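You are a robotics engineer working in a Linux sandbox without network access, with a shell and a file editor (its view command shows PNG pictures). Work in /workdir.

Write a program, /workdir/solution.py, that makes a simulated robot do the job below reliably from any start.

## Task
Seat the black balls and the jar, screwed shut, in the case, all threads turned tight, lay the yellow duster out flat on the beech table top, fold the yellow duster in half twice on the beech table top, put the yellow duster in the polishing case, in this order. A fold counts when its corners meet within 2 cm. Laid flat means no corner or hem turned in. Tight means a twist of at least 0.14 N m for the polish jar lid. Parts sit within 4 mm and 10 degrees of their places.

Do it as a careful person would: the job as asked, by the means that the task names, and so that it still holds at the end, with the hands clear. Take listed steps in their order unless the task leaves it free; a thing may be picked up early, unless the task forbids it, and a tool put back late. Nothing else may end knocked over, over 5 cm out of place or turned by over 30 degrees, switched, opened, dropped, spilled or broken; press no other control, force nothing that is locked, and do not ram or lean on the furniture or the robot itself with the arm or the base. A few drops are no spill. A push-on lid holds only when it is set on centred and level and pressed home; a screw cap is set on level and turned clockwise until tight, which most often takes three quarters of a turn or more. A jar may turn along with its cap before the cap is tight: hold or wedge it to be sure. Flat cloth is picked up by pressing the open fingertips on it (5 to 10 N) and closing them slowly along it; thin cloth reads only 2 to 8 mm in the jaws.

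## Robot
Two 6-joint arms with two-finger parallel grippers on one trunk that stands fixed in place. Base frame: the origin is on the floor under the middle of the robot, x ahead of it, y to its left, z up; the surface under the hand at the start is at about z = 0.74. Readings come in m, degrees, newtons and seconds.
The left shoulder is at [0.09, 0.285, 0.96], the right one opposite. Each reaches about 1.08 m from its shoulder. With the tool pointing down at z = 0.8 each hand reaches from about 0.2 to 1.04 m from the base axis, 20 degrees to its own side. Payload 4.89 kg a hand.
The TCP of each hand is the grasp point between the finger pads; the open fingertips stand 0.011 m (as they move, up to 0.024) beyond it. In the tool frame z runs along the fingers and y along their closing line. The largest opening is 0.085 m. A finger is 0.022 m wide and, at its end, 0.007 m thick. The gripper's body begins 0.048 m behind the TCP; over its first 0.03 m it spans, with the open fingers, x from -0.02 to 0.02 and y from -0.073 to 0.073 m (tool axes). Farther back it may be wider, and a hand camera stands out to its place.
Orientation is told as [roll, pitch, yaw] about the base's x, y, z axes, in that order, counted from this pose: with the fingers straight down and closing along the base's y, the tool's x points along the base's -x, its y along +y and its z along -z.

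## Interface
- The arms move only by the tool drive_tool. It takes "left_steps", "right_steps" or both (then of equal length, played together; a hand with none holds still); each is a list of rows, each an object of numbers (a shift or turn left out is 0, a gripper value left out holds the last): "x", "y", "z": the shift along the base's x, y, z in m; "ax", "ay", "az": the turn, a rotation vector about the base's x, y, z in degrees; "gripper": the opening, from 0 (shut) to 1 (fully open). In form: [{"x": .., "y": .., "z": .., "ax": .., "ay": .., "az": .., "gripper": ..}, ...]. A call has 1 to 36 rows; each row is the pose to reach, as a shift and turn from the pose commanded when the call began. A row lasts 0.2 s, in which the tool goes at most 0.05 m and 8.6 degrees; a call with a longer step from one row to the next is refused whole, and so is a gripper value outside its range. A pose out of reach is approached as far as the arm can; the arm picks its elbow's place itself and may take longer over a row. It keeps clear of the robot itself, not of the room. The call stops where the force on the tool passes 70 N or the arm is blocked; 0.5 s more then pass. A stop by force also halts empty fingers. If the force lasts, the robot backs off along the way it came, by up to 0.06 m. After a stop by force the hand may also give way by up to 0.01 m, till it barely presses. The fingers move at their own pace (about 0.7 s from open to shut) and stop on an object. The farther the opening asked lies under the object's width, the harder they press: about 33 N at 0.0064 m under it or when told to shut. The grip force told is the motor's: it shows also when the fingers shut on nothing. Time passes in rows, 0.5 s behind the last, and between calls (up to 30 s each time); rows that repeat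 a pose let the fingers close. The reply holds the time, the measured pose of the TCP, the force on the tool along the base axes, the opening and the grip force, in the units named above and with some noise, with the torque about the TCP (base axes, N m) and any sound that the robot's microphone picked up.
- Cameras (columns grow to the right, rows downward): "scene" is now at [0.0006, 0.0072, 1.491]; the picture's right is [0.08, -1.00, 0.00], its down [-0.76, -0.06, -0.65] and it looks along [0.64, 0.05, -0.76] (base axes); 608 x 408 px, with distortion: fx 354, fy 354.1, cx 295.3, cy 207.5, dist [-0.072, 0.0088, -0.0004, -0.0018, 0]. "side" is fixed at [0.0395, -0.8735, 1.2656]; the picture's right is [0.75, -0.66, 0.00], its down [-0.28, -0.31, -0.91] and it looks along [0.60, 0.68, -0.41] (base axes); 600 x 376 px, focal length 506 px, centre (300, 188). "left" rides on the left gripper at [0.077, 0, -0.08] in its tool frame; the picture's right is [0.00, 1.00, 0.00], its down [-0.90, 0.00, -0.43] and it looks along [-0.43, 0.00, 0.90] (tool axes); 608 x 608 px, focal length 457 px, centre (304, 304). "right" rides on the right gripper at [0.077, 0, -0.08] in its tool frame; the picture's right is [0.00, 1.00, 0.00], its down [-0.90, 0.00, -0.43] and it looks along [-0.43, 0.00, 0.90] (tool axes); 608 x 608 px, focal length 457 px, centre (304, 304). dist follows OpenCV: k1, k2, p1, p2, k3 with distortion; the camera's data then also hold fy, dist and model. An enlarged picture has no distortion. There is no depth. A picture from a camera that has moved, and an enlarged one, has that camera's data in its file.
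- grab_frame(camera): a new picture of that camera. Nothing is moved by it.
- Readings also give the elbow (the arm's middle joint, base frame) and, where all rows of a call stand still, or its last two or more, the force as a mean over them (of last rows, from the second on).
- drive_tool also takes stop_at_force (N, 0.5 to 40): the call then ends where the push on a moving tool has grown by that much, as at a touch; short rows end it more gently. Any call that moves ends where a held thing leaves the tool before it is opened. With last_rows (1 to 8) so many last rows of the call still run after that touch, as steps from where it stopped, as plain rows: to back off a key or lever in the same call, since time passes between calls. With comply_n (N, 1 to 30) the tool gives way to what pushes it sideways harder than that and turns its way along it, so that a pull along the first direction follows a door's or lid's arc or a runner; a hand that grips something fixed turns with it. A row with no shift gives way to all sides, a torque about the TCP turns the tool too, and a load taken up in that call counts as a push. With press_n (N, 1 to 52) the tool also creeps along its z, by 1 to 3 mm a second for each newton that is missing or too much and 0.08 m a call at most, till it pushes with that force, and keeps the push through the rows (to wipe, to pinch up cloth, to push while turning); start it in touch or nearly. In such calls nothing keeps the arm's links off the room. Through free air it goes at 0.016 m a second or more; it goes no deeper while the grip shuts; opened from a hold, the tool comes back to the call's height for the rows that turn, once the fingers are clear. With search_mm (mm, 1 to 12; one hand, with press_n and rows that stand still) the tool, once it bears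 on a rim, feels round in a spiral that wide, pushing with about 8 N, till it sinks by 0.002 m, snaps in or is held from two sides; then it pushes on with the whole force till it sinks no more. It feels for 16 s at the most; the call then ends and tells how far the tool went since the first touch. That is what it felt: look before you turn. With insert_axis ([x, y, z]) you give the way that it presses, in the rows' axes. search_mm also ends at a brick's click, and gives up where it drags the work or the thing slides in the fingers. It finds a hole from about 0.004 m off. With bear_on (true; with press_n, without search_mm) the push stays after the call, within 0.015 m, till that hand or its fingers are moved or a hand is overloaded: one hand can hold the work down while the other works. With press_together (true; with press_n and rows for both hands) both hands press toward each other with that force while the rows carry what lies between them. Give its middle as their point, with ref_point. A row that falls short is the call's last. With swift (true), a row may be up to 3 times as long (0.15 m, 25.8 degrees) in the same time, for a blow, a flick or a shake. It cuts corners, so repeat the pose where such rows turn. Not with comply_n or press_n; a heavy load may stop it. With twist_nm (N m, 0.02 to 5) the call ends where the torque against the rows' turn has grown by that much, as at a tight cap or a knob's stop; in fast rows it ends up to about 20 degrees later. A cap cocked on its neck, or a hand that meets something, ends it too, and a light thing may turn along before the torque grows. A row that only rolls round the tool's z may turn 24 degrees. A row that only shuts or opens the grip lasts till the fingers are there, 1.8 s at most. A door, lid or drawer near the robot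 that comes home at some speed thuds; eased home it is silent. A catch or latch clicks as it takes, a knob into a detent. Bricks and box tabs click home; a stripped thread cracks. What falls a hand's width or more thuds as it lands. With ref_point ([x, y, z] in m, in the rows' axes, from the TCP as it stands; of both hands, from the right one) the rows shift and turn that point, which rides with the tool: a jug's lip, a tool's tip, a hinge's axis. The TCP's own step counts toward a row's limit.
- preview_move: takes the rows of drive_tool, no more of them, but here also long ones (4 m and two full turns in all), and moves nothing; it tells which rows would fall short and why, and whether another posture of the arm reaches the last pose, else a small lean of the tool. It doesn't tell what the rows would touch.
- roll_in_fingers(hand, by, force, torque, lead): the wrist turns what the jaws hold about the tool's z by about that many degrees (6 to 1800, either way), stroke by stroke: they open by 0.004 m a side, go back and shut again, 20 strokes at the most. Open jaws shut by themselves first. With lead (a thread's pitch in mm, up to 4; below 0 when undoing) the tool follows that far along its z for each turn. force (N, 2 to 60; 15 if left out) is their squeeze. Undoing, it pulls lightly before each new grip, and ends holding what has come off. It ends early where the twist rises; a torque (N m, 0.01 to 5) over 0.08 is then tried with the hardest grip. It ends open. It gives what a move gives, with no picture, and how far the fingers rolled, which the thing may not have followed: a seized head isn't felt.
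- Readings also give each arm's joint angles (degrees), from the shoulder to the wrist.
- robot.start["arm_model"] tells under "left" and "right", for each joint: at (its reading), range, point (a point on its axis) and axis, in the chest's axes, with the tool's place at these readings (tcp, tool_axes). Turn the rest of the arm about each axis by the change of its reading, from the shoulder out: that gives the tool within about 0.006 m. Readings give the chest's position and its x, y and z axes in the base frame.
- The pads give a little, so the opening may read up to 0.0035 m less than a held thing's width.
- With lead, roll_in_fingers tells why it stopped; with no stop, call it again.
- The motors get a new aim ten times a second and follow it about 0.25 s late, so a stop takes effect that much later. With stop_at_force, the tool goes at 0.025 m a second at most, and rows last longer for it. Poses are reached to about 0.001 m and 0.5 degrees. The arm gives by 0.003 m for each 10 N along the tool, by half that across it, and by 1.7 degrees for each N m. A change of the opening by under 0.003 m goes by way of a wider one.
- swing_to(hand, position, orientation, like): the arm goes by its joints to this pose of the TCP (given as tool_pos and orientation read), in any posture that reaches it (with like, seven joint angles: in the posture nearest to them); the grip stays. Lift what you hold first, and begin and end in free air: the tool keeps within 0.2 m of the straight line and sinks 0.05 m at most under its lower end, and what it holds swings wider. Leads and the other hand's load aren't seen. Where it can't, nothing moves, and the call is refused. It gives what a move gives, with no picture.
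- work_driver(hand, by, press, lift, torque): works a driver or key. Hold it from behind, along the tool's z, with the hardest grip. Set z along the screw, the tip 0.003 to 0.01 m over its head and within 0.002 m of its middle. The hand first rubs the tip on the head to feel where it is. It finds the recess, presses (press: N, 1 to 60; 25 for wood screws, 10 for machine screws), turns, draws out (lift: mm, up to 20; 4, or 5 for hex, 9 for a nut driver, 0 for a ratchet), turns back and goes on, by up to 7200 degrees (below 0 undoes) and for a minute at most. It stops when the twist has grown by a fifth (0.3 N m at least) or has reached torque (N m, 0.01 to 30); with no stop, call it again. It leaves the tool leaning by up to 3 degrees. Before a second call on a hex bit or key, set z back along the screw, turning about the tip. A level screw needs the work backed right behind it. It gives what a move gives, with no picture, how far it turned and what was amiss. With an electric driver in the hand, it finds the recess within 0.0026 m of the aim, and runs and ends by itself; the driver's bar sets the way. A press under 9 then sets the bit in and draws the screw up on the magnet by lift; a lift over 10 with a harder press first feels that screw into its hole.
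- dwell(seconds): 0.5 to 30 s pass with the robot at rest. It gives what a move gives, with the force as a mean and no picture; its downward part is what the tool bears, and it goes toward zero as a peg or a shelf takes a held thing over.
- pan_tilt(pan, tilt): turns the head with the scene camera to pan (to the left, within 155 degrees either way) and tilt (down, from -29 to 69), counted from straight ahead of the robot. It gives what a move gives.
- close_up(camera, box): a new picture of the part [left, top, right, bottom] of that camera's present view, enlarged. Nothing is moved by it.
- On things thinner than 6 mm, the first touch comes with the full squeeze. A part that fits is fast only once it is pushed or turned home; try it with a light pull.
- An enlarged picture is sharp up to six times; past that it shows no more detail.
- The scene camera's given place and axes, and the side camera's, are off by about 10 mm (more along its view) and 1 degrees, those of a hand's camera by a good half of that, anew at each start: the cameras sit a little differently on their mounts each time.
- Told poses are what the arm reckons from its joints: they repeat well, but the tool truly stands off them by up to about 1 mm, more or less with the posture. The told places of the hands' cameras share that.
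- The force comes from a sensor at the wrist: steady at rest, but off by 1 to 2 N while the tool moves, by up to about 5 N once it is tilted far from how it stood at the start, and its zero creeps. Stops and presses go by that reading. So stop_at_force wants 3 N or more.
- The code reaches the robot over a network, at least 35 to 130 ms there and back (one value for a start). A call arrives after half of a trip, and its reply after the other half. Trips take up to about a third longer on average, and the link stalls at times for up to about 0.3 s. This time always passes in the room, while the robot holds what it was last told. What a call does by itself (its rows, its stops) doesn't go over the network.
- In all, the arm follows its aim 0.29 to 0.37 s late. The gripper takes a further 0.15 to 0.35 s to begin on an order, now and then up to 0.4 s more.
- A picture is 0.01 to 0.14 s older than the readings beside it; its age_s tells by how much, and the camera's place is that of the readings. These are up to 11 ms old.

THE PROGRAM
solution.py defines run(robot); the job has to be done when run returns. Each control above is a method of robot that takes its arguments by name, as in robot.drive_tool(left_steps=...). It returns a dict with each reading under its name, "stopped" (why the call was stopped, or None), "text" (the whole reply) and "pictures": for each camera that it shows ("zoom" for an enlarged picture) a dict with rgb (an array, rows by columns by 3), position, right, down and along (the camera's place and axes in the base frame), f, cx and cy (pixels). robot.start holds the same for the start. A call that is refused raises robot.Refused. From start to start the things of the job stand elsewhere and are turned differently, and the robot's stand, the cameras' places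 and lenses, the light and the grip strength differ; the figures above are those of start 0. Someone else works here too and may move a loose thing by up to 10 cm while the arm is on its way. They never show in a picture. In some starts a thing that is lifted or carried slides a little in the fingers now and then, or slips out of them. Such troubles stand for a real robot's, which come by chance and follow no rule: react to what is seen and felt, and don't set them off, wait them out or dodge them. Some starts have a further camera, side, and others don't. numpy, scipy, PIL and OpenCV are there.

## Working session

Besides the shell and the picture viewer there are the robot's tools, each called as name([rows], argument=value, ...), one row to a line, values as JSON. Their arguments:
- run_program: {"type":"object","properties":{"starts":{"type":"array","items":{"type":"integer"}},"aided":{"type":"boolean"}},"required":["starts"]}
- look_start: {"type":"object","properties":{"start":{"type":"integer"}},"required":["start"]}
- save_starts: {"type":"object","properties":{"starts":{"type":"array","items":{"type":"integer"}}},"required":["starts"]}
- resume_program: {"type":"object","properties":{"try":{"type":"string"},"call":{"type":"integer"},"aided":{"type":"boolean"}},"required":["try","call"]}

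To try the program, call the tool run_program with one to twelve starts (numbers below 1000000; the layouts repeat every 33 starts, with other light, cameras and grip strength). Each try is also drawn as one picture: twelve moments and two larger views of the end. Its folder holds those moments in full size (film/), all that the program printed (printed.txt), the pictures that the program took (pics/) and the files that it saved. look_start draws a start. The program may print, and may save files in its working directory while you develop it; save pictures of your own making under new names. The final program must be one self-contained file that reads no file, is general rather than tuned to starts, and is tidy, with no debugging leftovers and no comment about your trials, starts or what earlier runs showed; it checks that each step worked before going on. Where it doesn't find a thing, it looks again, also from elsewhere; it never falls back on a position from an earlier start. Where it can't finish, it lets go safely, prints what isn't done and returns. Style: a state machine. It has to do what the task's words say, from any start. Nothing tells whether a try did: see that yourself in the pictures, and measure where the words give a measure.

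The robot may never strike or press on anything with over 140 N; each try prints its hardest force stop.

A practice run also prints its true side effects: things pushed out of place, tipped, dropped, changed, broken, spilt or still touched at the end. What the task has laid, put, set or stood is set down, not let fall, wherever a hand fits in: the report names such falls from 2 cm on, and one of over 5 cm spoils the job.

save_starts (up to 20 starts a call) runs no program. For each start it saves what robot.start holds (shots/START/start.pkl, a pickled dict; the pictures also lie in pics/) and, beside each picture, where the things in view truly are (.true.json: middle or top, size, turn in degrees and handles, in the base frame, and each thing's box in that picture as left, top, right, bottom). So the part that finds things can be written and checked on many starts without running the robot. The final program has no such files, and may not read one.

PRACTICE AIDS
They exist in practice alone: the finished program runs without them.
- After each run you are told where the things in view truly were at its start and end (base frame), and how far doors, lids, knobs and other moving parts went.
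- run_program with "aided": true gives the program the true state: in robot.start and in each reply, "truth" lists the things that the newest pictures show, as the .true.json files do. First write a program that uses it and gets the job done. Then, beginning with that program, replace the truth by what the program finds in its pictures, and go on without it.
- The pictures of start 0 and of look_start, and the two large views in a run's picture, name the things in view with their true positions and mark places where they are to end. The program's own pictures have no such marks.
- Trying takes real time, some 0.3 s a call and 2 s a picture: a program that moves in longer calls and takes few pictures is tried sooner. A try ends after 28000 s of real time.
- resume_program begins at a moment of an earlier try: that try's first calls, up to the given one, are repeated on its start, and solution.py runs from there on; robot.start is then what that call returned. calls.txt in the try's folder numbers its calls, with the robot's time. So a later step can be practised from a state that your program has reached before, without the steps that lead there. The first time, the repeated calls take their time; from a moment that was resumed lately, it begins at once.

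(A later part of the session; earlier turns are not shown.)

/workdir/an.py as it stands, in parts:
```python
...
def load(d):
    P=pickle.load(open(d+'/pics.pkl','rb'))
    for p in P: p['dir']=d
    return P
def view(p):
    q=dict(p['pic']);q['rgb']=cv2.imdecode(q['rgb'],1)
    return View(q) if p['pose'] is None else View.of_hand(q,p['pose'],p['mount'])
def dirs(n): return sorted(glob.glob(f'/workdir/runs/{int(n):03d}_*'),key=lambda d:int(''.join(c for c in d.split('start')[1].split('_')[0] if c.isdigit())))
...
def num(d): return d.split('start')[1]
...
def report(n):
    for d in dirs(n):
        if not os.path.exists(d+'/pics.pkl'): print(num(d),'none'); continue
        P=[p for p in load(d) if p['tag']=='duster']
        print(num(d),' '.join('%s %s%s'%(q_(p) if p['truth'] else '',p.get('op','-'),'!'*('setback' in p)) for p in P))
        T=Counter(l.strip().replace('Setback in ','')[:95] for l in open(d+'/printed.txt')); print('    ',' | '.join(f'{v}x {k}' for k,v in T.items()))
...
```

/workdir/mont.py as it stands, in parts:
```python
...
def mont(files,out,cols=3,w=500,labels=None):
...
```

```bash
cd /workdir && cat > tmp/x.py <<'E'
from an import *
report(69)
E
python3 - < tmp/x.py; cat tmp/i4.py; cat src/dbg.py; cat exp/redo.py; cat exp/full.py
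```

```text
297 57 pair 148 slide 138 pair! 127 pair 274 smooth 284 tug 288 pair 291 fold1 4 slide 5 fold2 10 slide 9 stow 9 -
     2x seating the balls: the ball is no longer where it was seen | 1x laying the duster flat: the fingers have no hold of the duster | 1x The job is done.
299 125 slide 128 pair! 130 slide 133 pair 231 slide 223 pair 271 smooth 274 tug 280 tug 278 pair 292 fold1 7 slide 6 fold2 14 sweep 11 sweep 11 single! 2 single 11 slide 6 pair 176 slide 113 pair 262 smooth 262 tug 274 tug 281 tug 290 fold1 6 slide 9 fold2 11 slide 10 stow 15 -
     2x laying the duster flat: the fingers have no hold of the duster | 1x The job is done.
301 112 slide 107 pair 72 slide 50 pair 138 slide 124 pair 149 slide 147 pair 285 fold1 9 slide 10 fold2 10 sweep 10 single! 2 single! 2 single 56 slide 49 pair 284 smooth 284 pair 282 smooth 282 tug 286 fold1 16 slide 16 fold2 12 sweep 16 sweep 15 single! 40 single 112 pair 57 slide 56 pair 260 smooth 261 tug 278 tug 287 fold1 12 slide 15 fold2 13 slide 13 -
     3x laying the duster flat: the fingers have no hold of the duster | 1x CUT
304 75 slide 131 pair 215 slide 232 pair 228 pair 196 slide 195 pair 205 pair 292 fold1 10 slide 12 fold2 7 slide 8 stow 15 -
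     1x The job is done.
307 91 slide 96 pair 154 slide 149 pair 123 slide 115 pair 269 smooth 269 tug 289 fold1 13 slide 14 fold2 16 slide 16 stow 12 single! 7 single 131 slide 124 pair 210 slide 185 pair 274 smooth 282 tug 290 fold1 10 slide 10 fold2 16 slide 14 stow 18 -
     1x REDO | 1x laying the duster flat: the fingers have no hold of the duster | 1x The job is done.
310 99 pair 168 slide 168 pair 173 slide 208 pair 289 tug 292 fold1 7 slide 8 fold2 7 slide 7 stow 10 -! 3 -! 3 -! 3 -! 3 -! 3 -! 3 -! 3 -! 3 -! 3 -! 3 -! 3 -! 3 -! 3 -! 3 -! 3 -! 3 -! 3 -! 3 -! 3 -! 3 -! 3 -! 3 -! 3 -! 3 -! 3 -! 3 -! 3 -! 3 -! 3 -! 3 -! 3 -! 3 -! 3 -! 3 -! 3 -! 3 -! 3 -! 3 -! 3 -! 3 -! 3 -! 3 -! 3 -! 3 -! 3 -! 3 -! 3 -! 3 -! 3 -! 3 -! 3 -! 3 -! 3 -! 3 -! 3 -! 3 -! 3 -! 3 -! 3 -! 3 -! 3 -! 3 -! 3 -! 3 -! 3 -! 3 -! 3 -! 3 -! 3 -! 3 -! 3 -! 3 -! 3 -! 3 -! 3 -! 3 -! 3 -! 3 -! 3 -! 3 -! 3 -! 3 -! 3 -! 3 -
     1x REDO | 84x laying the duster flat: no tip of the duster is in reach | 1x CUT
313 99 pair 112 slide 87 pair 274 smooth 281 tug 285 fold1 4 slide 9 fold2 7 slide 7 stow 26 single 19 pair 22 slide 26 pair 76 slide 68 pair 284 smooth 287 fold1 12 slide 12 fold2 16 sweep 17 sweep 39 single 31 pair 34 slide 70 pair 72 slide 56 pair 277 tug 279 fold1 21 slide 20 fold2 13 sweep 13 -
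     1x CUT
316 94 pair 80 slide 88 pair 166 pair 272 smooth 287 fold1 2 slide 2 fold2 11 slide 10 stow 10 single 62 pair 218 smooth 214 slide 205 pair 282 tug 284 fold1 11 slide 13 fold2 11 slide 10 stow 12 -
     1x REDO | 1x The job is done.
319 106 slide 98 pair! 94 pair 88 slide 118 pair! 102 pair 268 smooth 273 pair 268 smooth 250 pair 271 smooth 284 tug 287 fold1 16 slide 16 fold2 12 single! 4 single 22 pair 67 pair! 62 pair 62 slide 62 pair 195 slide 176 pair! 159 pair 167 pair 244 slide 234 pair 277 smooth 273 -
     1x seating the jar: the jar slid in the fingers | 5x laying the duster flat: the fingers have no hold of the duster | 1x CUT
322 93 slide 119 pair 129 slide 120 pair 201 slide 135 pair 140 slide 123 pair 273 smooth 188 pair 259 smooth 274 tug 269 tug 282 tug 289 fold1 15 slide 23 fold2 15 sweep 13 slide 13 stow 9 -
     1x The job is done.
325 70 pair! 129 slide 135 pair 216 slide 219 pair 206 slide 167 pair 263 smooth 285 fold1 19 single 23 pair 39 slide 52 pair 283 smooth 284 tug 287 slide 159 pair 123 slide 122 pair 277 smooth 277 tug 288 fold1 10 slide 11 fold2 12 slide 11 stow 14 -
     1x laying the duster flat: the fingers have no hold of the duster | 1x The job is done.
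328 109 slide 103 pair 72 slide 103 slide 112 pair 283 tug 285 tug 288 fold1 8 slide 10 fold2 5 slide 5 stow 9 -
     2x seating the balls: the ball is not held as it should be | 1x seating the balls: stopped in row 9 (right hand): the held thing left the tool; the commanded p | 1x seating the jar: stopped in row 9 (right hand): the held thing left the tool; the commanded pos | 1x The job is done.
from an import *
ims=[];lab=[]
for n in map(int,os.environ.get('N','58 67').split()):
  for d in dirs(n):
    A=[p for p in load(d) if p['tag']=='duster']
    for i,p in enumerate(A):
        if p['folds']==2 and 'sides' in p:
            K=K_(p); prev=A[i-1].get('op')
            if prev=='slide': continue
            S=pickle.load(open(d+'/snaps.pkl','rb'))[p['n']]['spines']
            ax=np.array([heading(a) for a in S]); o=np.argsort(K[:,2]); L=(K[o,:2]-K[o[0],:2])@ax.T*1000
            print(num(d),p['n'],prev,'->',p.get('op'),'gap',q_(p),'xy',round(cdist(K[:,:2],K[:,:2]).max()*1000),np.round(p['sides']*1000),'dent',round(p['dent']*1000),'step',round(p['step']*1000),[(round(a),round(b),round(z*1000-740)) for (a,b),z in zip(L,K[o,2])])
            if num(d) in os.environ.get('S','').split(): ims.append(top(p,.11)); lab.append('%s #%d %s %d'%(num(d),p['n'],prev,q_(p)))
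mont(ims,'tmp/m.png',6,290,lab)

class _Dbg:
    def __init__(s):
        import time
        s.time=time; s.t0=time.time(); s.n=0; s.pics=[]; s.f=None; s.rig=None; s.tag=''; s.snaps={}; s.on=False
    def log(s,*a):
        if not s.on: return
        if s.f is None: s.f=open('log.txt','w')
        def f(x):
            if isinstance(x,np.ndarray): return str(np.round(x.astype(float),4).tolist())
            if isinstance(x,(float,np.floating)): return '%.4f'%x
            return str(x)
        s.f.write('#%d t%s '%(s.n,s.rig.readings['time'] if s.rig else 0)+' '.join(f(x) for x in a)+'\n'); s.f.flush()
    def call(s,rig,name,args,reply):
        s.rig=rig; s.n+=1; s.on=True
        if name in('grab_frame','close_up'):
            for c,p in reply['pictures'].items():
                q=dict(p); q['rgb']=cv2.imencode('.png',p['rgb'])[1]
                cam=args['camera']
                s.pics.append(dict(n=s.n,tag=s.tag,cam=cam,pic=q,pose=rig.pose(cam) if cam in HANDS else None,mount=rig.mounts[cam].copy() if cam in HANDS else None,truth=reply.get('truth'),t=rig.readings['time']))
            s.log('  .',name,args,'pic',len(s.pics)-1)
        else:
            hs=[h for h in HANDS if h+'_steps' in args or args.get('hand')==h]
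            s.log('  .',name,{k:(len(v) if 'steps' in k else v) for k,v in args.items()},*[x for h in hs for x in (h[0],np.round(rig.pose(h),4)[:3],np.round(rig.pose(h)[3:],1),'w',rig.width(h),'g',rig.readings[h+'_grip_force'],'F',rig.force(h),'Tz',rig.readings[h+'_ft_torque'][2])],'|'.join(l for l in reply['text'].split('\n') if not l.startswith(('time','left_','right_','chest','head','left joints','right joints')))[:330])
    def hook(s,*a): pass
    def truth(s,name,key='centre'):
        return [t for t in (s.rig.readings.get('truth') or []) if t['name']==name and key in t]
    def cloth(s,tag):
        for t in s.truth('yellow duster'): s.log('TRUE',tag,t['own_corners'],'open',t['lies_open'],'top',t['top_z'],{k:v for k,v in t.items() if k not in('own_corners','lies_open','top_z','name','centre','corners','box')})
    def snap(s,f):
        b=f.bench; fr=lambda x:x and (x.origin.tolist(),x.angle)
        s.snaps[s.n]=dict(spines=[float(x) for x in f.spines],table=fr(b.table),half=b.half.tolist(),case=fr(b.case),site=fr(f.site),place=None if f.place is None else f.place.tolist(),mounts={h:m.tolist() for h,m in b.rig.mounts.items()},model=b.rig.readings['arm_model'])
    def save(s):
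        import pickle
        s.log('real seconds',s.time.time()-s.t0,'cpu',s.time.process_time())
        pickle.dump(s.pics,open('pics.pkl','wb')); pickle.dump(s.snaps,open('snaps.pkl','wb'))
DBG=_Dbg()
_K={0: [0.62, 0.368, 0.743, 0.08], 1: [0.674, 0.459, 0.743, 0.08], 2: [0.786, 0.46, 0.793, 0.13], 3: [0.77, 0.311, 0.843, 0.03], 4: [0.774, 0.408, 0.793, 0.08], 5: [0.658, 0.503, 0.793, 0.13], 6: [0.647, 0.259, 0.693, -0.02], 7: [0.69, 0.392, 0.743, 0.03], 8: [0.831, 0.384, 0.843, 0.03], 9: [0.693, 0.479, 0.743, 0.08], 10: [0.912, -0.26, 0.688, -0.504], 11: [0.645, 0.368, 0.743, 0.03], 12: [0.776, 0.351, 0.793, 0.03], 13: [0.79, 0.256, 0.893, -0.12], 14: [0.801, 0.355, 0.843, 0.08], 15: [0.78, 0.345, 0.793, -0.02], 16: [0.67, 0.233, 0.743, -0.07], 17: [0.577, 0.387, 0.643, 0.03], 18: [0.696, 0.377, 0.843, 0.03], 19: [0.682, 0.378, 0.743, 0.03], 20: [0.851, 0.407, 0.893, 0.13], 21: [0.577, 0.402, 0.693, 0.08], 22: [0.745, 0.397, 0.793, 0.08], 23: [0.611, 0.491, 0.743, 0.18], 24: [0.85, 0.206, 0.893, -0.12], 25: [0.857, 0.317, 0.893, -0.02], 26: [0.657, 0.451, 0.793, 0.13], 27: [0.666, 0.38, 0.743, 0.13], 28: [0.823, 0.329, 0.843, 0.03], 29: [0.717, 0.453, 0.743, 0.13], 30: [0.717, 0.471, 0.743, 0.13], 31: [0.896, 0.485, 0.943, 0.13], 32: [0.694, 0.302, 0.743, -0.07]}
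def WHICH(robot):
    T=robot.start['truth']; q=[t['centre'][:2] for t in T if t['name']=='yellow duster'][0]+[(t.get('centre') or t['top'])[:2] for t in T if t['name']=='beech table top'][0]
    return min(_K,key=lambda k:distance(_K[k],q))
def RESTORE(robot,sn):
    robot.start.setdefault('arm_model',sn['model'])
    r=robot.dwell(seconds=0.5)
    for k,v in r.items(): robot.start.setdefault(k,v)
    rig=Rig(robot); DBG.rig=rig; DBG.on=True; b=Bench(rig); f=Folder(b)
    b.table=Frame(*sn['table']); b.half=np.array(sn['half']); b.case=Frame(*sn['case']); rig.facing=b.table.angle
    f.site=sn['site'] and Frame(*sn['site']); f.place=sn['place'] and np.array(sn['place'])
    rig.mounts={h:np.array(m) for h,m in sn['mounts'].items()}; b.calibrated=set(HANDS)
    f.spines=sn.get('spines',[])
    return rig,b,f
DBG.seen={}; DBG.flips={}
def _note(**k): DBG.seen.update(k); DBG.log('NOTE',*[x for a,b in k.items() for x in (a,np.array(b) if isinstance(b,list) else b)])
DBG.note=_note
def _widths(hands): DBG.log("NOTE widths",*[DBG.rig.width(h) for h in hands]); DBG.seen.setdefault('widths',[]).append([DBG.rig.width(h) for h in hands])
def _pic(hand,tag): DBG.rig.view(hand); DBG.pics[-1]['tag']=tag; DBG.cloth(tag)
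DBG.widths=_widths; DBG.pic=_pic
def _zoom(point,cam='scene',half=0.2,lab=''):
    rig=DBG.rig
    if cam not in DBG.flips: DBG.flips[cam]=View(rig.call('grab_frame',camera=cam)['pictures'][cam]); DBG.pics[-1]['tag']='x'
    v=DBG.flips[cam]; q=above(point,0.02); u=v.project(q); r=half*v.picture['f']/distance(q,v.picture['position']); H,W=v.rgb.shape[:2]
    rig.call('close_up',camera=cam,box=[int(max(0,u[0]-r)),int(max(0,u[1]-.7*r)),int(min(W-1,u[0]+r)),int(min(H-1,u[1]+.7*r))]); DBG.pics[-1].update(tag='zoom',lab=lab); DBG.cloth('zoom '+lab)
DBG.zoom=_zoom
def run(robot):
    job=Job(robot); DBG.rig=job.rig; DBG.on=True; once=[]
    def hook(j,s):
        if j.rig.readings['time']>1450 and s is State.SPREAD: raise SystemExit
    DBG.hook=hook; insp=job.inspect
    def inspect(a):
        s=insp(a)
        if s is State.CHECK and not once and job.rig.readings['time']<760: once.append(1); print('REDO'); return State.SPREAD
        return s
    job.inspect=inspect
    try: job.run()
    except SystemExit: print('CUT')
    finally: DBG.save()
def run(robot):
    job=Job(robot); DBG.rig=job.rig; DBG.on=True
    def hook(j,s):
        if j.rig.readings['time']>1700 and s is State.SPREAD: raise SystemExit
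    DBG.hook=hook
    try: job.run()
    except SystemExit: print('CUT')
    finally: DBG.save()
```

```bash
cd /workdir && N=69 S="299 301 313 319" python3 - < tmp/i4.py
```

```text
297 334 fold2 -> slide gap 10 xy 10 [146. 149. 149. 152.] dent 3 step 0 [(0, 0, 1), (-3, 8, 1), (-1, 10, 2), (-1, 2, 2)]
297 367 stow -> None gap 9 xy 9 [126. 135. 140. 150.] dent 7 step 0 [(0, 0, 6), (-1, -3, 7), (2, 3, 7), (-4, 5, 8)]
299 342 fold2 -> sweep gap 14 xy 9 [145. 146. 149. 150.] dent 4 step 63 [(0, 0, 1), (1, 2, 5), (7, -5, 11), (4, -5, 13)]
299 352 sweep -> sweep gap 11 xy 9 [143. 146. 149. 152.] dent 3 step 73 [(0, 0, 1), (1, 1, 3), (6, -6, 8), (3, -6, 10)]
299 362 sweep -> single gap 11 xy 8 [146. 147. 149. 151.] dent 3 step 16 [(0, 0, 1), (1, 1, 3), (5, -6, 7), (3, -6, 10)]
299 538 fold2 -> slide gap 11 xy 7 [145. 146. 149. 150.] dent 2 step 0 [(0, 0, 1), (2, -3, 2), (2, 3, 2), (0, 4, 10)]
299 571 stow -> None gap 15 xy 15 [135. 136. 151. 153.] dent 7 step 0 [(0, 0, 6), (3, 3, 7), (4, -2, 9), (2, 13, 12)]
301 323 fold2 -> sweep gap 10 xy 9 [142. 145. 150. 150.] dent 1 step 64 [(0, 0, 1), (3, 0, 2), (4, -6, 3), (1, -9, 5)]
301 333 sweep -> single gap 10 xy 10 [145. 147. 150. 151.] dent 3 step 35 [(0, 0, 1), (2, 0, 2), (3, -7, 2), (2, -10, 3)]
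301 503 fold2 -> sweep gap 12 xy 12 [146. 146. 149. 149.] dent 6 step 60 [(0, 0, 1), (3, -3, 3), (6, -10, 3), (5, -9, 5)]
301 513 sweep -> sweep gap 16 xy 16 [145. 147. 149. 150.] dent 5 step 66 [(0, 0, 1), (3, -3, 3), (11, -11, 3), (5, -8, 5)]
301 523 sweep -> single gap 15 xy 15 [147. 147. 150. 150.] dent 7 step 36 [(0, 0, 1), (10, -11, 2), (3, -3, 3), (5, -7, 4)]
301 687 fold2 -> slide gap 13 xy 8 [146. 147. 151. 151.] dent 6 step 8 [(0, 0, 1), (-4, 7, 1), (-2, 4, 1), (-2, 6, 12)]
304 329 fold2 -> slide gap 7 xy 7 [146. 150. 151. 152.] dent 3 step 0 [(0, 0, 1), (6, 2, 2), (7, -1, 2), (6, 2, 5)]
304 368 stow -> None gap 15 xy 14 [136. 140. 156. 161.] dent 13 step 7 [(0, 0, 6), (6, -2, 8), (11, -6, 8), (14, 1, 10)]
307 312 fold2 -> slide gap 16 xy 16 [148. 149. 149. 150.] dent 4 step 4 [(0, 0, 1), (3, -10, 1), (2, 6, 2), (7, -5, 4)]
307 348 stow -> single gap 12 xy 11 [131. 135. 150. 151.] dent 8 step 8 [(0, 0, 6), (1, 6, 7), (4, -3, 7), (5, 9, 10)]
307 501 fold2 -> slide gap 16 xy 11 [146. 148. 149. 151.] dent 5 step 4 [(0, 0, 1), (1, 6, 3), (3, -4, 7), (2, -1, 17)]
307 534 stow -> None gap 18 xy 17 [116. 126. 140. 155.] dent 17 step 9 [(0, 0, 6), (2, 8, 7), (11, -7, 10), (10, 6, 16)]
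310 291 fold2 -> slide gap 7 xy 7 [145. 149. 151. 151.] dent 1 step 0 [(0, 0, 1), (1, 5, 2), (0, 2, 4), (1, -2, 4)]
310 330 stow -> None gap 10 xy 10 [128. 135. 149. 152.] dent 8 step 9 [(0, 0, 6), (2, 2, 7), (2, 9, 9), (3, -1, 9)]
313 271 fold2 -> slide gap 7 xy 5 [147. 149. 151. 151.] dent 5 step 0 [(0, 0, 1), (2, -3, 2), (0, -2, 2), (2, -5, 5)]
313 310 stow -> single gap 26 xy 26 [123. 138. 152. 155.] dent 17 step 13 [(0, 0, 6), (-14, 18, 6), (-12, 19, 7), (0, -3, 8)]
313 462 fold2 -> sweep gap 16 xy 6 [144. 146. 148. 148.] dent 1 step 60 [(0, 0, 1), (1, -2, 6), (4, -5, 8), (2, -5, 16)]
313 472 sweep -> sweep gap 17 xy 10 [143. 147. 147. 149.] dent 2 step 62 [(0, 0, 1), (1, -2, 7), (7, -7, 9), (3, -5, 17)]
313 482 sweep -> single gap 39 xy 39 [141. 142. 153. 157.] dent 3 step 58 [(0, 0, 1), (39, 0, 6), (2, -1, 13), (26, 0, 15)]
313 634 fold2 -> sweep gap 13 xy 9 [144. 145. 148. 150.] dent 4 step 58 [(0, 0, 1), (-1, -5, 8), (1, -5, 8), (3, -9, 10)]
313 644 sweep -> None gap 13 xy 10 [143. 145. 150. 150.] dent 5 step 61 [(0, 0, 1), (0, -5, 9), (2, -5, 9), (4, -9, 10)]
316 284 fold2 -> slide gap 11 xy 9 [147. 149. 150. 151.] dent 1 step 0 [(0, 0, 1), (-1, 1, 1), (-3, -7, 4), (-4, -8, 6)]
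316 317 stow -> single gap 10 xy 9 [125. 135. 146. 153.] dent 10 step 0 [(0, 0, 6), (9, 0, 7), (0, 1, 10), (2, -5, 10)]
316 471 fold2 -> slide gap 11 xy 11 [147. 150. 151. 152.] dent 2 step 0 [(0, 0, 1), (1, -3, 1), (-2, 2, 2), (-2, -9, 3)]
316 504 stow -> None gap 12 xy 12 [131. 140. 143. 154.] dent 9 step 0 [(0, 0, 6), (3, -4, 6), (-6, 4, 7), (-7, 1, 7)]
319 433 fold2 -> single gap 12 xy 12 [149. 149. 150. 152.] dent 9 step 5 [(0, 0, 1), (-7, 6, 1), (-6, 9, 2), (-5, 11, 4)]
322 406 fold2 -> sweep gap 15 xy 8 [143. 148. 148. 149.] dent 1 step 73 [(0, 0, 1), (3, -3, 1), (7, -3, 7), (1, -3, 16)]
322 416 sweep -> slide gap 13 xy 8 [145. 148. 150. 152.] dent 2 step 0 [(0, 0, 1), (3, -3, 1), (7, -3, 7), (1, -4, 13)]
322 455 stow -> None gap 9 xy 8 [130. 138. 142. 151.] dent 6 step 0 [(0, 0, 6), (-2, -2, 6), (3, 1, 10), (-5, 2, 13)]
325 502 fold2 -> slide gap 12 xy 10 [146. 149. 149. 152.] dent 3 step 0 [(0, 0, 1), (0, 2, 2), (4, -7, 8), (4, -1, 9)]
325 535 stow -> None gap 14 xy 14 [113. 130. 148. 156.] dent 10 step 6 [(0, 0, 6), (0, 6, 7), (6, -4, 10), (4, 10, 11)]
328 397 fold2 -> slide gap 5 xy 5 [146. 150. 151. 151.] dent 3 step 0 [(0, 0, 1), (2, -1, 1), (1, -4, 2), (-1, -5, 3)]
328 436 stow -> None gap 9 xy 9 [135. 137. 144. 151.] dent 5 step 0 [(0, 0, 6), (-9, -2, 6), (-7, -1, 7), (-9, 2, 8)]
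```

View /workdir/tmp/m.png

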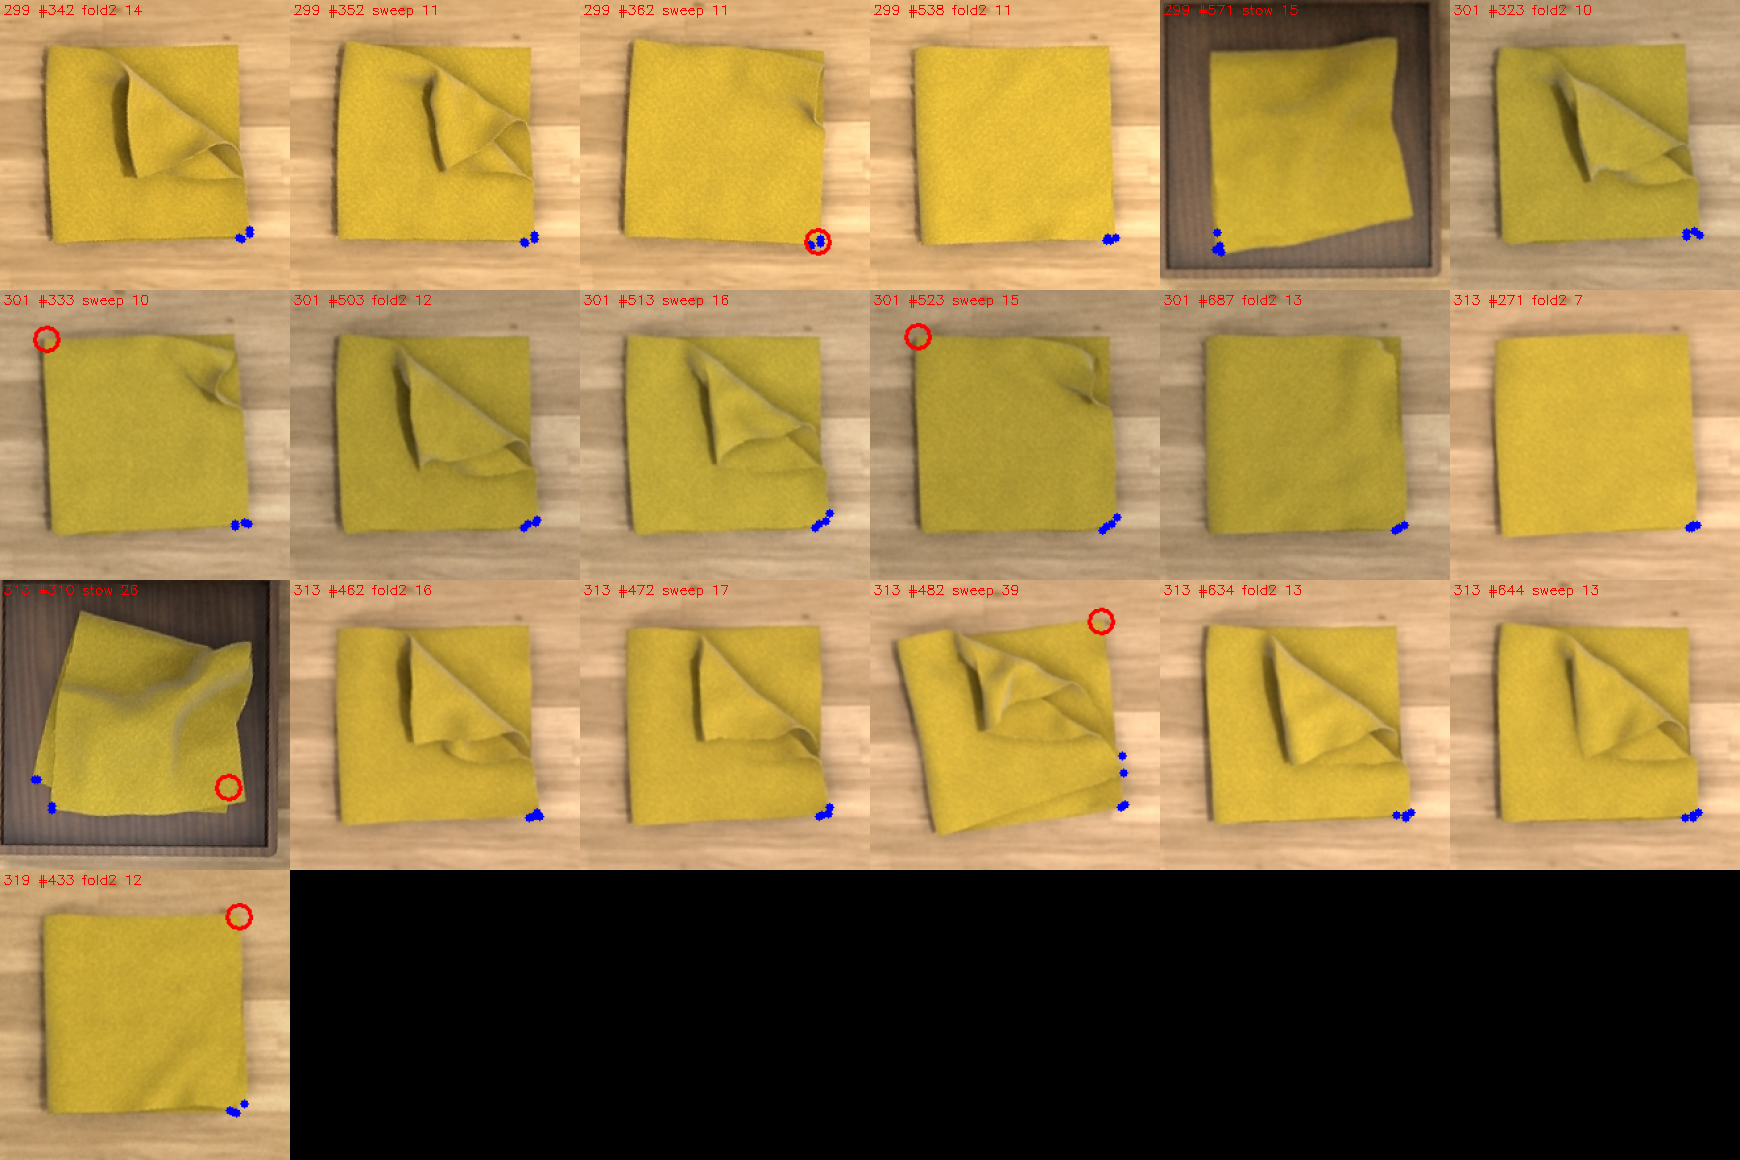

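```bash
cd /workdir && diff -r old/src_0625 src; ls old; N="58 67 68" S="" python3 - < tmp/i4.py 2>&1 | grep fold2 | cut -c1-90
```

```text
diff -r old/src_0625/e_duster.py src/e_duster.py
5,11c5,11
< # Limits of neatness: the least and the most for the short and the long sides, the deepest dent at the cloth's own
< # corners, and how deep an upper layer's edge may lie inside the outline, within some reach of those corners.
< Limits = namedtuple("Limits", "least most dent step reach")
< FLAT = Limits((0.284, 0.284), (0.304, 0.304), 0.009, math.inf, 0.0)
< HALVED = Limits((0.138, 0.255), (0.153, 0.304), 0.016, 0.015, 0.06)
< QUARTERED = Limits((0.128, 0.137), (0.156, 0.158), 0.0085, 0.009, 0.16)
< STOWED = Limits((0.09, 0.12), (0.17, 0.175), 0.018, 0.021, 0.06)
---
> # Limits of neatness: the least and the most for the short and the long sides; the dent and the scatter at the cloth's
> # own corners; and how deep an upper layer's edge may lie inside the outline, within some reach of those corners.
> Limits = namedtuple("Limits", "least most dent scatter step reach")
> FLAT = Limits((0.284, 0.284), (0.304, 0.304), 0.009, math.inf, math.inf, 0.0)
> HALVED = Limits((0.138, 0.255), (0.153, 0.304), 0.016, math.inf, 0.015, 0.06)
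> QUARTERED = Limits((0.128, 0.137), (0.156, 0.158), 0.0085, 0.02, 0.009, 0.16)
> STOWED = Limits((0.09, 0.12), (0.17, 0.175), 0.018, 0.02, 0.02, 0.06)
122a123,127
>     def scatter(self, corner):
>         """How far apart the likely corners of the cloth lie that stand out near a corner of the outline."""
>         points = [tip.point for tip in self.tips() if tip.merit > -2 and distance(tip.point, corner) < 0.085]
>         return max((distance(*pair) for pair in itertools.combinations(points, 2)), default=0.0)
> 
132,133c137,140
<         DBG.note(sides=sides, dent=dent, step=step)  #DBG
<         return max(*(limits.least - sides[::2]), *(sides[1::2] - limits.most), dent - limits.dent, step - limits.step)
---
>         scatter = max(map(self.scatter, corners[own]))
>         DBG.note(sides=sides, dent=dent, step=step, scatter=scatter)  #DBG
>         return max(*(limits.least - sides[::2]), *(sides[1::2] - limits.most),
>                    dent - limits.dent, scatter - limits.scatter, step - limits.step)
diff -r old/src_0625/i_folder.py src/i_folder.py
6c6
< OVERHANG, BRINK_GAP, OFF_MIDDLE = 0.025, 0.0025, 0.046
---
> OVERHANG, BRINK_GAP, OFF_MIDDLE = 0.02, 0.0025, 0.046
15c15
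<         self.site = self.brink = self.place = None
---
>         self.site = self.brink = self.place = self.length = None
21c21
<         self.place, self.spines = place, list(spines)
---
>         self.place, self.spines, self.length = place, list(spines), 0.0
231,232c231,232
<     def turn_over_plan(self, brink, length, spine):
<         """A move that takes the end that overhangs at a brink, near its corners, and lays it on the other, this far in.
---
>     def turn_over_plan(self, brink, overhang, spine):
>         """A move that takes the end that overhangs at a brink, near its corners, and lays it on the other end.
237c237
<         out, run = brink.axes[0], 2 * (length + BRINK_GAP) - DUSTER_SIDE - 0.003
---
>         out, run = brink.axes[0], self.length + 0.002 - 2 * (overhang - BRINK_GAP)
258c258
<                 move = self.turn_over_plan(brink, DUSTER_SIDE - OVERHANG, spine)
---
>                 move = self.turn_over_plan(brink, OVERHANG, spine)
297,304c297,306
<         self.brink = self.brink or self.bench.see_edge(self.choose_brink())
<         brink, middles = self.brink, midpoints(shape.corners())
<         inner, outer = sorted(max(middles[::2], middles[1::2], key=lambda ends: distance(*ends)), key=brink.axes[0].dot)
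<         way, length = unit(outer - inner), -brink.to_local(inner)[0]
<         move = self.turn_over_plan(Frame(inner + length * way, bearing(way)), length, self.spines[0])
<         if move is None or abs(wrap(bearing(way) - brink.angle)) > 6 or abs(length + OVERHANG - DUSTER_SIDE) > 0.007:
<             self.slide(Frame(inner + (DUSTER_SIDE - 0.1) * way, bearing(way)),
<                        Frame(brink.to_base([OVERHANG - 0.1, 0]), brink.angle))
---
>         middles = midpoints(shape.corners())
>         ends = max(middles[::2], middles[1::2], key=lambda pair: distance(*pair))
>         self.length = max(self.length, distance(*ends))
>         brink = self.brink = self.brink or self.bench.see_edge(self.choose_brink())
>         inner, outer = sorted(ends, key=brink.axes[0].dot)
>         way, overhang = unit(outer - inner), brink.to_local(inner)[0] + self.length
>         end = Frame(inner + self.length * way, bearing(way))
>         move = self.turn_over_plan(Frame(end.to_base([-overhang, 0]), end.angle), overhang, self.spines[0])
>         if move is None or abs(wrap(end.angle - brink.angle)) > 6 or abs(overhang - OVERHANG) > 0.004:
>             self.slide(Frame(end.to_base([-0.1, 0]), end.angle), Frame(brink.to_base([OVERHANG - 0.1, 0]), brink.angle))
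313c315
<         self.laid(inner + DUSTER_SIDE / 4 * way, move, [*self.spines, bearing(way)])
---
>         self.laid(inner + DUSTER_SIDE / 4 * way, move, [*self.spines, end.angle])
339c341
<         return shape.fault(self.spines, limits) < min(0.0007 * self.undone, 0.003)
---
>         return shape.fault(self.spines, limits) < 0.0003 * self.undone ** 2
src_0100
src_0215
src_022
src_0350
src_0540
src_0625
src_0710
src_2240
src_2330
198 445 fold2 -> single gap 8 xy 6 [146. 147. 148. 148.] dent 2 step 22 [(0, 0, 1), (4, -1
200 342 fold2 -> single gap 9 xy 7 [145. 146. 149. 150.] dent 3 step 36 [(0, 0, 1), (4, -3
200 511 fold2 -> single gap 6 xy 3 [146. 147. 148. 148.] dent 2 step 18 [(0, 0, 1), (-1, 2
202 323 fold2 -> slide gap 10 xy 6 [145. 147. 147. 150.] dent 3 step 0 [(0, 0, 1), (3, 5, 
205 365 fold2 -> slide gap 8 xy 7 [145. 146. 147. 150.] dent 2 step 0 [(0, 0, 1), (2, 1, 2
208 262 fold2 -> slide gap 10 xy 10 [146. 150. 150. 152.] dent 5 step 6 [(0, 0, 2), (0, 6,
211 342 fold2 -> slide gap 6 xy 4 [145. 147. 147. 149.] dent 6 step 0 [(0, 0, 7), (-3, -2,
214 249 fold2 -> slide gap 8 xy 8 [145. 151. 152. 152.] dent 2 step 4 [(0, 0, 1), (1, -4, 
217 303 fold2 -> slide gap 12 xy 10 [146. 146. 147. 151.] dent 1 step 2 [(0, 0, 1), (1, 4,
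220 319 fold2 -> single gap 11 xy 11 [143. 146. 150. 150.] dent 1 step 29 [(0, 0, 1), (1, 
220 509 fold2 -> slide gap 18 xy 16 [146. 147. 150. 157.] dent 2 step 10 [(0, 0, 1), (4, 0
223 439 fold2 -> single gap 29 xy 16 [147. 150. 150. 154.] dent 5 step 21 [(0, 0, 1), (3, 
226 351 fold2 -> single gap 16 xy 13 [144. 147. 148. 150.] dent 1 step 25 [(0, 0, 1), (3, 
226 529 fold2 -> slide gap 13 xy 13 [147. 147. 148. 151.] dent 2 step 7 [(0, 0, 2), (0, 6,
229 321 fold2 -> single gap 28 xy 27 [145. 147. 149. 153.] dent 6 step 39 [(0, 0, 1), (4, 
232 331 fold2 -> sweep gap 19 xy 19 [143. 146. 153. 153.] dent 8 step 70 [(0, 0, 1), (8, 2
234 306 fold2 -> slide gap 9 xy 8 [146. 148. 150. 150.] dent -1 step 0 [(0, 0, 1), (1, 2, 
236 285 fold2 -> slide gap 12 xy 9 [147. 147. 150. 155.] dent 2 step 7 [(0, 0, 1), (1, 0, 
239 309 fold2 -> sweep gap 15 xy 11 [145. 147. 148. 149.] dent 1 step 53 [(0, 0, 1), (1, -
239 500 fold2 -> slide gap 11 xy 11 [145. 148. 149. 151.] dent 3 step 0 [(0, 0, 2), (-1, 1
241 300 fold2 -> sweep gap 7 xy 5 [146. 146. 147. 149.] dent 3 step 69 [(0, 0, 1), (0, 1, 
245 265 fold2 -> slide gap 8 xy 5 [147. 148. 149. 150.] dent 1 step 0 [(0, 0, 1), (0, -2, 
251 255 fold2 -> slide gap 11 xy 9 [147. 147. 151. 152.] dent 1 step 7 [(0, 0, 1), (2, 0, 
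254 266 fold2 -> slide gap 18 xy 15 [147. 148. 150. 150.] dent 2 step 10 [(0, 0, 1), (-1, 
257 261 fold2 -> slide gap 9 xy 6 [147. 147. 148. 150.] dent 2 step 4 [(0, 0, 1), (1, -2, 
260 478 fold2 -> slide gap 13 xy 9 [147. 147. 149. 151.] dent 1 step 0 [(0, 0, 1), (0, 1, 
270 345 fold2 -> slide gap 17 xy 14 [146. 150. 150. 154.] dent 3 step 0 [(0, 0, 1), (1, -1
273 303 fold2 -> sweep gap 16 xy 10 [146. 147. 148. 149.] dent 1 step 55 [(0, 0, 1), (1, -
273 464 fold2 -> slide gap 7 xy 7 [137. 147. 150. 151.] dent 2 step 0 [(0, 0, 1), (0, 5, 3
275 293 fold2 -> single gap 17 xy 14 [144. 148. 152. 152.] dent 6 step 15 [(0, 0, 1), (0, 
275 423 fold2 -> single gap 21 xy 12 [146. 149. 152. 152.] dent 8 step 21 [(0, 0, 3), (3, 
275 731 fold2 -> slide gap 16 xy 9 [146. 149. 149. 150.] dent 5 step 8 [(0, 0, 1), (3, -4,
276 690 fold2 -> single gap 28 xy 23 [145. 149. 150. 151.] dent 5 step 20 [(0, 0, 1), (1, 
279 323 fold2 -> slide gap 7 xy 6 [146. 147. 147. 151.] dent 2 step 0 [(0, 0, 1), (2, 0, 2
281 295 fold2 -> slide gap 10 xy 8 [146. 148. 148. 150.] dent 2 step 0 [(0, 0, 1), (0, -1,
282 273 fold2 -> slide gap 7 xy 5 [147. 147. 148. 151.] dent 1 step 0 [(0, 0, 1), (2, 3, 2
285 296 fold2 -> slide gap 12 xy 11 [146. 147. 147. 151.] dent 1 step 6 [(0, 0, 1), (1, 4,
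288 261 fold2 -> sweep gap 23 xy 17 [141. 143. 145. 155.] dent 6 step 69 [(0, 0, 1), (13, 
291 412 fold2 -> slide gap 9 xy 7 [146. 146. 147. 150.] dent 1 step 0 [(0, 0, 1), (4, 1, 2
294 299 fold2 -> slide gap 8 xy 6 [145. 147. 148. 151.] dent 4 step 0 [(0, 0, 1), (4, -1, 
296 392 fold2 -> slide gap 17 xy 17 [143. 149. 152. 153.] dent 5 step 7 [(0, 0, 1), (1, -1
```

```bash
cd /workdir && cat tmp/i8.py; N="67 68 69" python3 - < tmp/i8.py; cat res.py; cat exp/e33.py
```

```text
from an import *
import lib
R=[]
for n in map(int,os.environ.get('N','58 67 68').split()):
  for d in dirs(n):
    L=int(num(d))%33; k=lib._K[L]; T=Frame(k[2:],-45*(L==10)); SS=pickle.load(open(d+'/snaps.pkl','rb'))
    A=[p for p in load(d) if p['tag']=='duster']
    for i,p in enumerate(A[:-1]):
        q=A[i+1]
        if p.get('op')=='fold2' and q['folds']==2:
            j=max(k for k in range(i) if A[k].get('op')=='fold1')+1; b=A[j]; sp=heading(SS[b['n']]['spines'][0])
            inner,outer=p['picks']; way=unit(outer-inner); S=SS[q['n']]['spines']; ax=np.array([heading(a) for a in S])
            wb=heading(SS[b['n']]['spines'][0]+wrap(S[1]-S[0])); sb=shape_(b); C=sb.corners(); M=midpoints(C); a_,b_=sorted(max(M[::2],M[1::2],key=lambda e:distance(*e)),key=wb.dot); wb=unit(b_-a_)
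            F=Frame(a_,bearing(wb)); loc=F.to_local(sb.outline); side=-(sb.outline-a_)@unit(sp-wb*(sp@wb))
            reach=loc[(side>.03),0].max(); own=np.ptp(loc[(side>.03),0])
            w0=heading(T.angle+90*round((bearing(way)-T.angle)/90)); edge=.292 if L==10 else .6
            K0=K_(p); K1=K_(q); al=(K0[:,:2]-T.origin)@w0-edge; o=np.argsort(al); lo,hi=o[:2],o[2:]
            off=(K1[hi,:2].mean(0)-K1[lo,:2].mean(0))@ax.T*1000; ln=edge-(inner-T.origin)@w0
            R.append((reach-ln,distance(a_,b_)-ln,K0[hi,2].min()-.74,K0[hi,2].max()-.74,off[0]/1e3,off[1]/1e3,q_(q)/1e3,reach,own,distance(a_,b_),q.get('step',0),p['widths'][0][0]*10,int(num(d))/1e3))
R=np.array(sorted(R))*1000; np.set_printoptions(linewidth=200,suppress=True)
print('over_own over_mid zmin zmax off1 off2 gap reach own mid step width'); print(np.round(R).astype(int)); print(np.round(np.corrcoef(R[:,:10].T),2))
over_own over_mid zmin zmax off1 off2 gap reach own mid step width
[[ 18  18  -4   1   0  -1  11 297 296 296   0  21 299]
 [ 19  16  -5  -3   1  -8  10 296 298 294   0  23 297]
 [ 19  17  -3  10   2  -2  13 298 298 296   8  20 301]
 [ 19  19  -4  -1   3  -5  13 298 301 298  58  22 313]
 [ 19  19 -10   1  -3  -2  11 298 300 297   0  20 316]
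 [ 20  19  -8  -7  -3  -8  11 296 297 295   0  20 316]
 [ 20  18 -12  10   3  -1  15 299 301 297  73  21 322]
 [ 20  18  -6   6   4  -8  12 299 298 297  60  20 301]
 [ 20  19  -9  -8   0  -2   7 297 299 296   0  19 310]
 [ 20  20  -4  -3   4  -2  12 298 299 298   5  20 319]
 [ 20  19 -12  -3   2  -3   7 296 297 295   0  22 313]
 [ 20  18  -5   6   4   0   7 299 301 297   0  20 304]
 [ 20  19 -12  -8   5  -6  14 297 297 295  63  25 299]
 [ 20  18  -7   2   1  -7  10 296 296 293  64  20 301]
 [ 21  18  -3   8   4  -5  12 298 298 295   0  24 325]
 [ 22  20 -13 -11   2  -6  16 297 300 295   4  20 307]
 [ 22  20  -9   0  -1  -4   5 296 297 294   0  20 328]
 [ 22  19  -6  -3   4 -11  16 301 302 298   4  20 307]
 [ 22  19  -9  -2   3  -4  16 297 297 294  60  22 313]
 [ 23  22  -5  -1   5   4   9 294 294 292   0  23 234]
 [ 24  23 -14 -11   2   0   9 295 297 294   0  19 291]
 [ 25  24 -13  -3   2  -1   8 295 295 295   0  20 294]
 [ 25  23 -18  -9   1   5   9 295 298 294   4  23 257]
 [ 26  25 -16 -11   5  11  18 293 295 292  10  20 254]
 [ 26  25 -19 -13   9   0  13 296 295 296   0  21 260]
 [ 26  25 -16 -15   3  -3  11 296 299 296   0  20 239]
 [ 26  26 -23 -18  11  -1  17 297 298 297   0  92 270]
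 [ 26  24 -20 -10   7   0  12 296 296 294   7  24 236]
 [ 26  25 -16  -9   5  -1   7 296 297 295  69  19 241]
 [ 27  26 -13  -9   0   0   7 296 297 295   0  19 279]
 [ 27  23 -11  -3  -1  -3  10 298 300 295   0  21 281]
 [ 27  26 -21 -15   8 -10  17 296 297 296   7  25 296]
 [ 27  24 -16   8   1   3   8 298 299 295   0  20 245]
 [ 27  24 -22 -10   7   2  11 297 298 294   7  21 251]
 [ 27  25 -14  -2   4  -2  16 298 299 295   8  22 275]
 [ 28  27 -11 -11   0   7  12 295 297 294   6  20 285]
 [ 28  26 -25  -4   9   3  15 298 299 296  53  25 239]
 [ 28  25 -20 -14   4   0   7 296 297 293   0  19 282]
 [ 28  28 -26 -17   7  -3  21 297 297 297  21  25 275]
 [ 29  28 -23 -14   8   4  16 297 299 297  55  96 273]
 [ 29  28 -16 -15   2   0   7 299 300 297   0  19 273]
 [ 30  27 -19 -19   9   6  28 299 301 297  20  19 276]
 [ 30  28 -25 -14   7  -7  17 299 301 297  15  29 275]
 [ 30  27 -25  -5  -2   4  19 302 306 299  70  21 232]
 [ 32  32 -28  -8  -6   1  23 300 303 299  69  24 288]]
[[ 1.    0.97 -0.85 -0.62  0.25  0.46  0.4   0.1   0.22  0.07]
 [ 0.97  1.   -0.86 -0.69  0.25  0.48  0.41  0.02  0.15  0.12]
 [-0.85 -0.86  1.    0.66 -0.34 -0.34 -0.46 -0.11 -0.21 -0.16]
 [-0.62 -0.69  0.66  1.   -0.41 -0.19 -0.32  0.21  0.06  0.04]
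 [ 0.25  0.25 -0.34 -0.41  1.    0.06  0.32 -0.08 -0.24 -0.06]
 [ 0.46  0.48 -0.34 -0.19  0.06  1.    0.11 -0.27 -0.08 -0.22]
 [ 0.4   0.41 -0.46 -0.32  0.32  0.11  1.    0.38  0.39  0.44]
 [ 0.1   0.02 -0.11  0.21 -0.08 -0.27  0.38  1.    0.89  0.83]
 [ 0.22  0.15 -0.21  0.06 -0.24 -0.08  0.39  0.89  1.    0.77]
 [ 0.07  0.12 -0.16  0.04 -0.06 -0.22  0.44  0.83  0.77  1.  ]]
import sys,pickle,build
d,n,exp=sys.argv[1:4]
S=pickle.load(open(f'/workdir/runs/{d}/snaps.pkl','rb')); print(list(S))
open('/workdir/tmp/_r.py','w').write('SNAP='+repr(S[int(n)])+'\n'+open(exp).read())
build.build('dbg','/workdir/tmp/_r.py'); build.build('dbg',None,'lib.py')
def run(robot):
    rig,b,f=RESTORE(robot,SNAP); f.place=b.case.to_base(TRAY_AT)
    try:
        for i in range(2):
            s=f.see(); print(s.meets_fingers(),s.cover)
            if i or not s.meets_fingers(): break
            f.free(s)
    finally: DBG.save()
```

```bash
cd /workdir && grep -n -A3 "arc = " old/src_0350/i_folder.py old/src_0215/i_folder.py old/src_0540/i_folder.py; grep -n "OFF_MIDDLE =" old/*/i_folder.py; cat > tmp/x.py <<'E'
from an import *
ims=[];lab=[]
for d in dirs(69):
    P=load(d)
    for i,p in enumerate(P):
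        if p.get('op')=='fold2' and P[i+1]['tag']=='laid':
            q=[r for r in P[i+1:] if r['tag']=='duster'][0]
            ims.append(view(P[i+1]).rgb[...,::-1].copy()); lab.append('%s #%d step %d'%(num(d),p['n'],q.get('step',0)*1000))
mont(ims,'tmp/m.png',7,260,lab)
E
python3 - < tmp/x.py
```

```text
old/src_0350/i_folder.py:219:            arc = ((0, 0, 0, first), (0.04, 0, 0.12, 0.75 * first), (0.2, 0, 0.28, 22), (0.5, 0.04, 0.36, 0),
old/src_0350/i_folder.py-220-                   (0.8, 0.08, 0.23, -15), (0.98, 0.04, 0.1, -42), (1, 0.01, 0, -52))
old/src_0350/i_folder.py-221-            move = self.fingers.edge_plan(approach, [
old/src_0350/i_folder.py-222-                stop(start + run * (aside * heading(spine) - along * out), 0.009 + run * rise, lean=-lean * out)
--
old/src_0215/i_folder.py:218:            arc = ((0, 0, first), (0.04, 0.12, 0.75 * first), (0.2, 0.28, 22), (0.5, 0.38, 0), (0.8, 0.28, -22),
old/src_0215/i_folder.py-219-                   (0.98, 0.11, -45), (1, 0, -52))
old/src_0215/i_folder.py-220-            move = self.fingers.edge_plan(approach, [
old/src_0215/i_folder.py-221-                stop(start - along * run * brink.axes[0], 0.009 + rise * run, lean=-lean * brink.axes[0])
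--
old/src_0540/i_folder.py:240:            arc = ((0, 0, 0, first), (0.04, 0, 0.12, 0.75 * first), (0.2, 0, 0.28, 22), (0.5, 0.04, 0.36, 0),
old/src_0540/i_folder.py-241-                   (0.8, 0.08, 0.23, -15), (0.98, 0.04, 0.1, -42), (1, 0.01, 0, -52))
old/src_0540/i_folder.py-242-            move = self.fingers.edge_plan(approach, [
old/src_0540/i_folder.py-243-                stop(start + run * (aside * heading(spine) - along * out), 0.009 + run * rise, lean=-lean * out)
old/src_0350/i_folder.py:6:OVERHANG, BRINK_GAP, OFF_MIDDLE = 0.028, 0.005, 0.046
old/src_0540/i_folder.py:6:OVERHANG, BRINK_GAP, OFF_MIDDLE = 0.028, 0.005, 0.046
old/src_0625/i_folder.py:6:OVERHANG, BRINK_GAP, OFF_MIDDLE = 0.025, 0.0025, 0.046
old/src_0710/i_folder.py:6:OVERHANG, BRINK_GAP, OFF_MIDDLE = 0.02, 0.0025, 0.046
```

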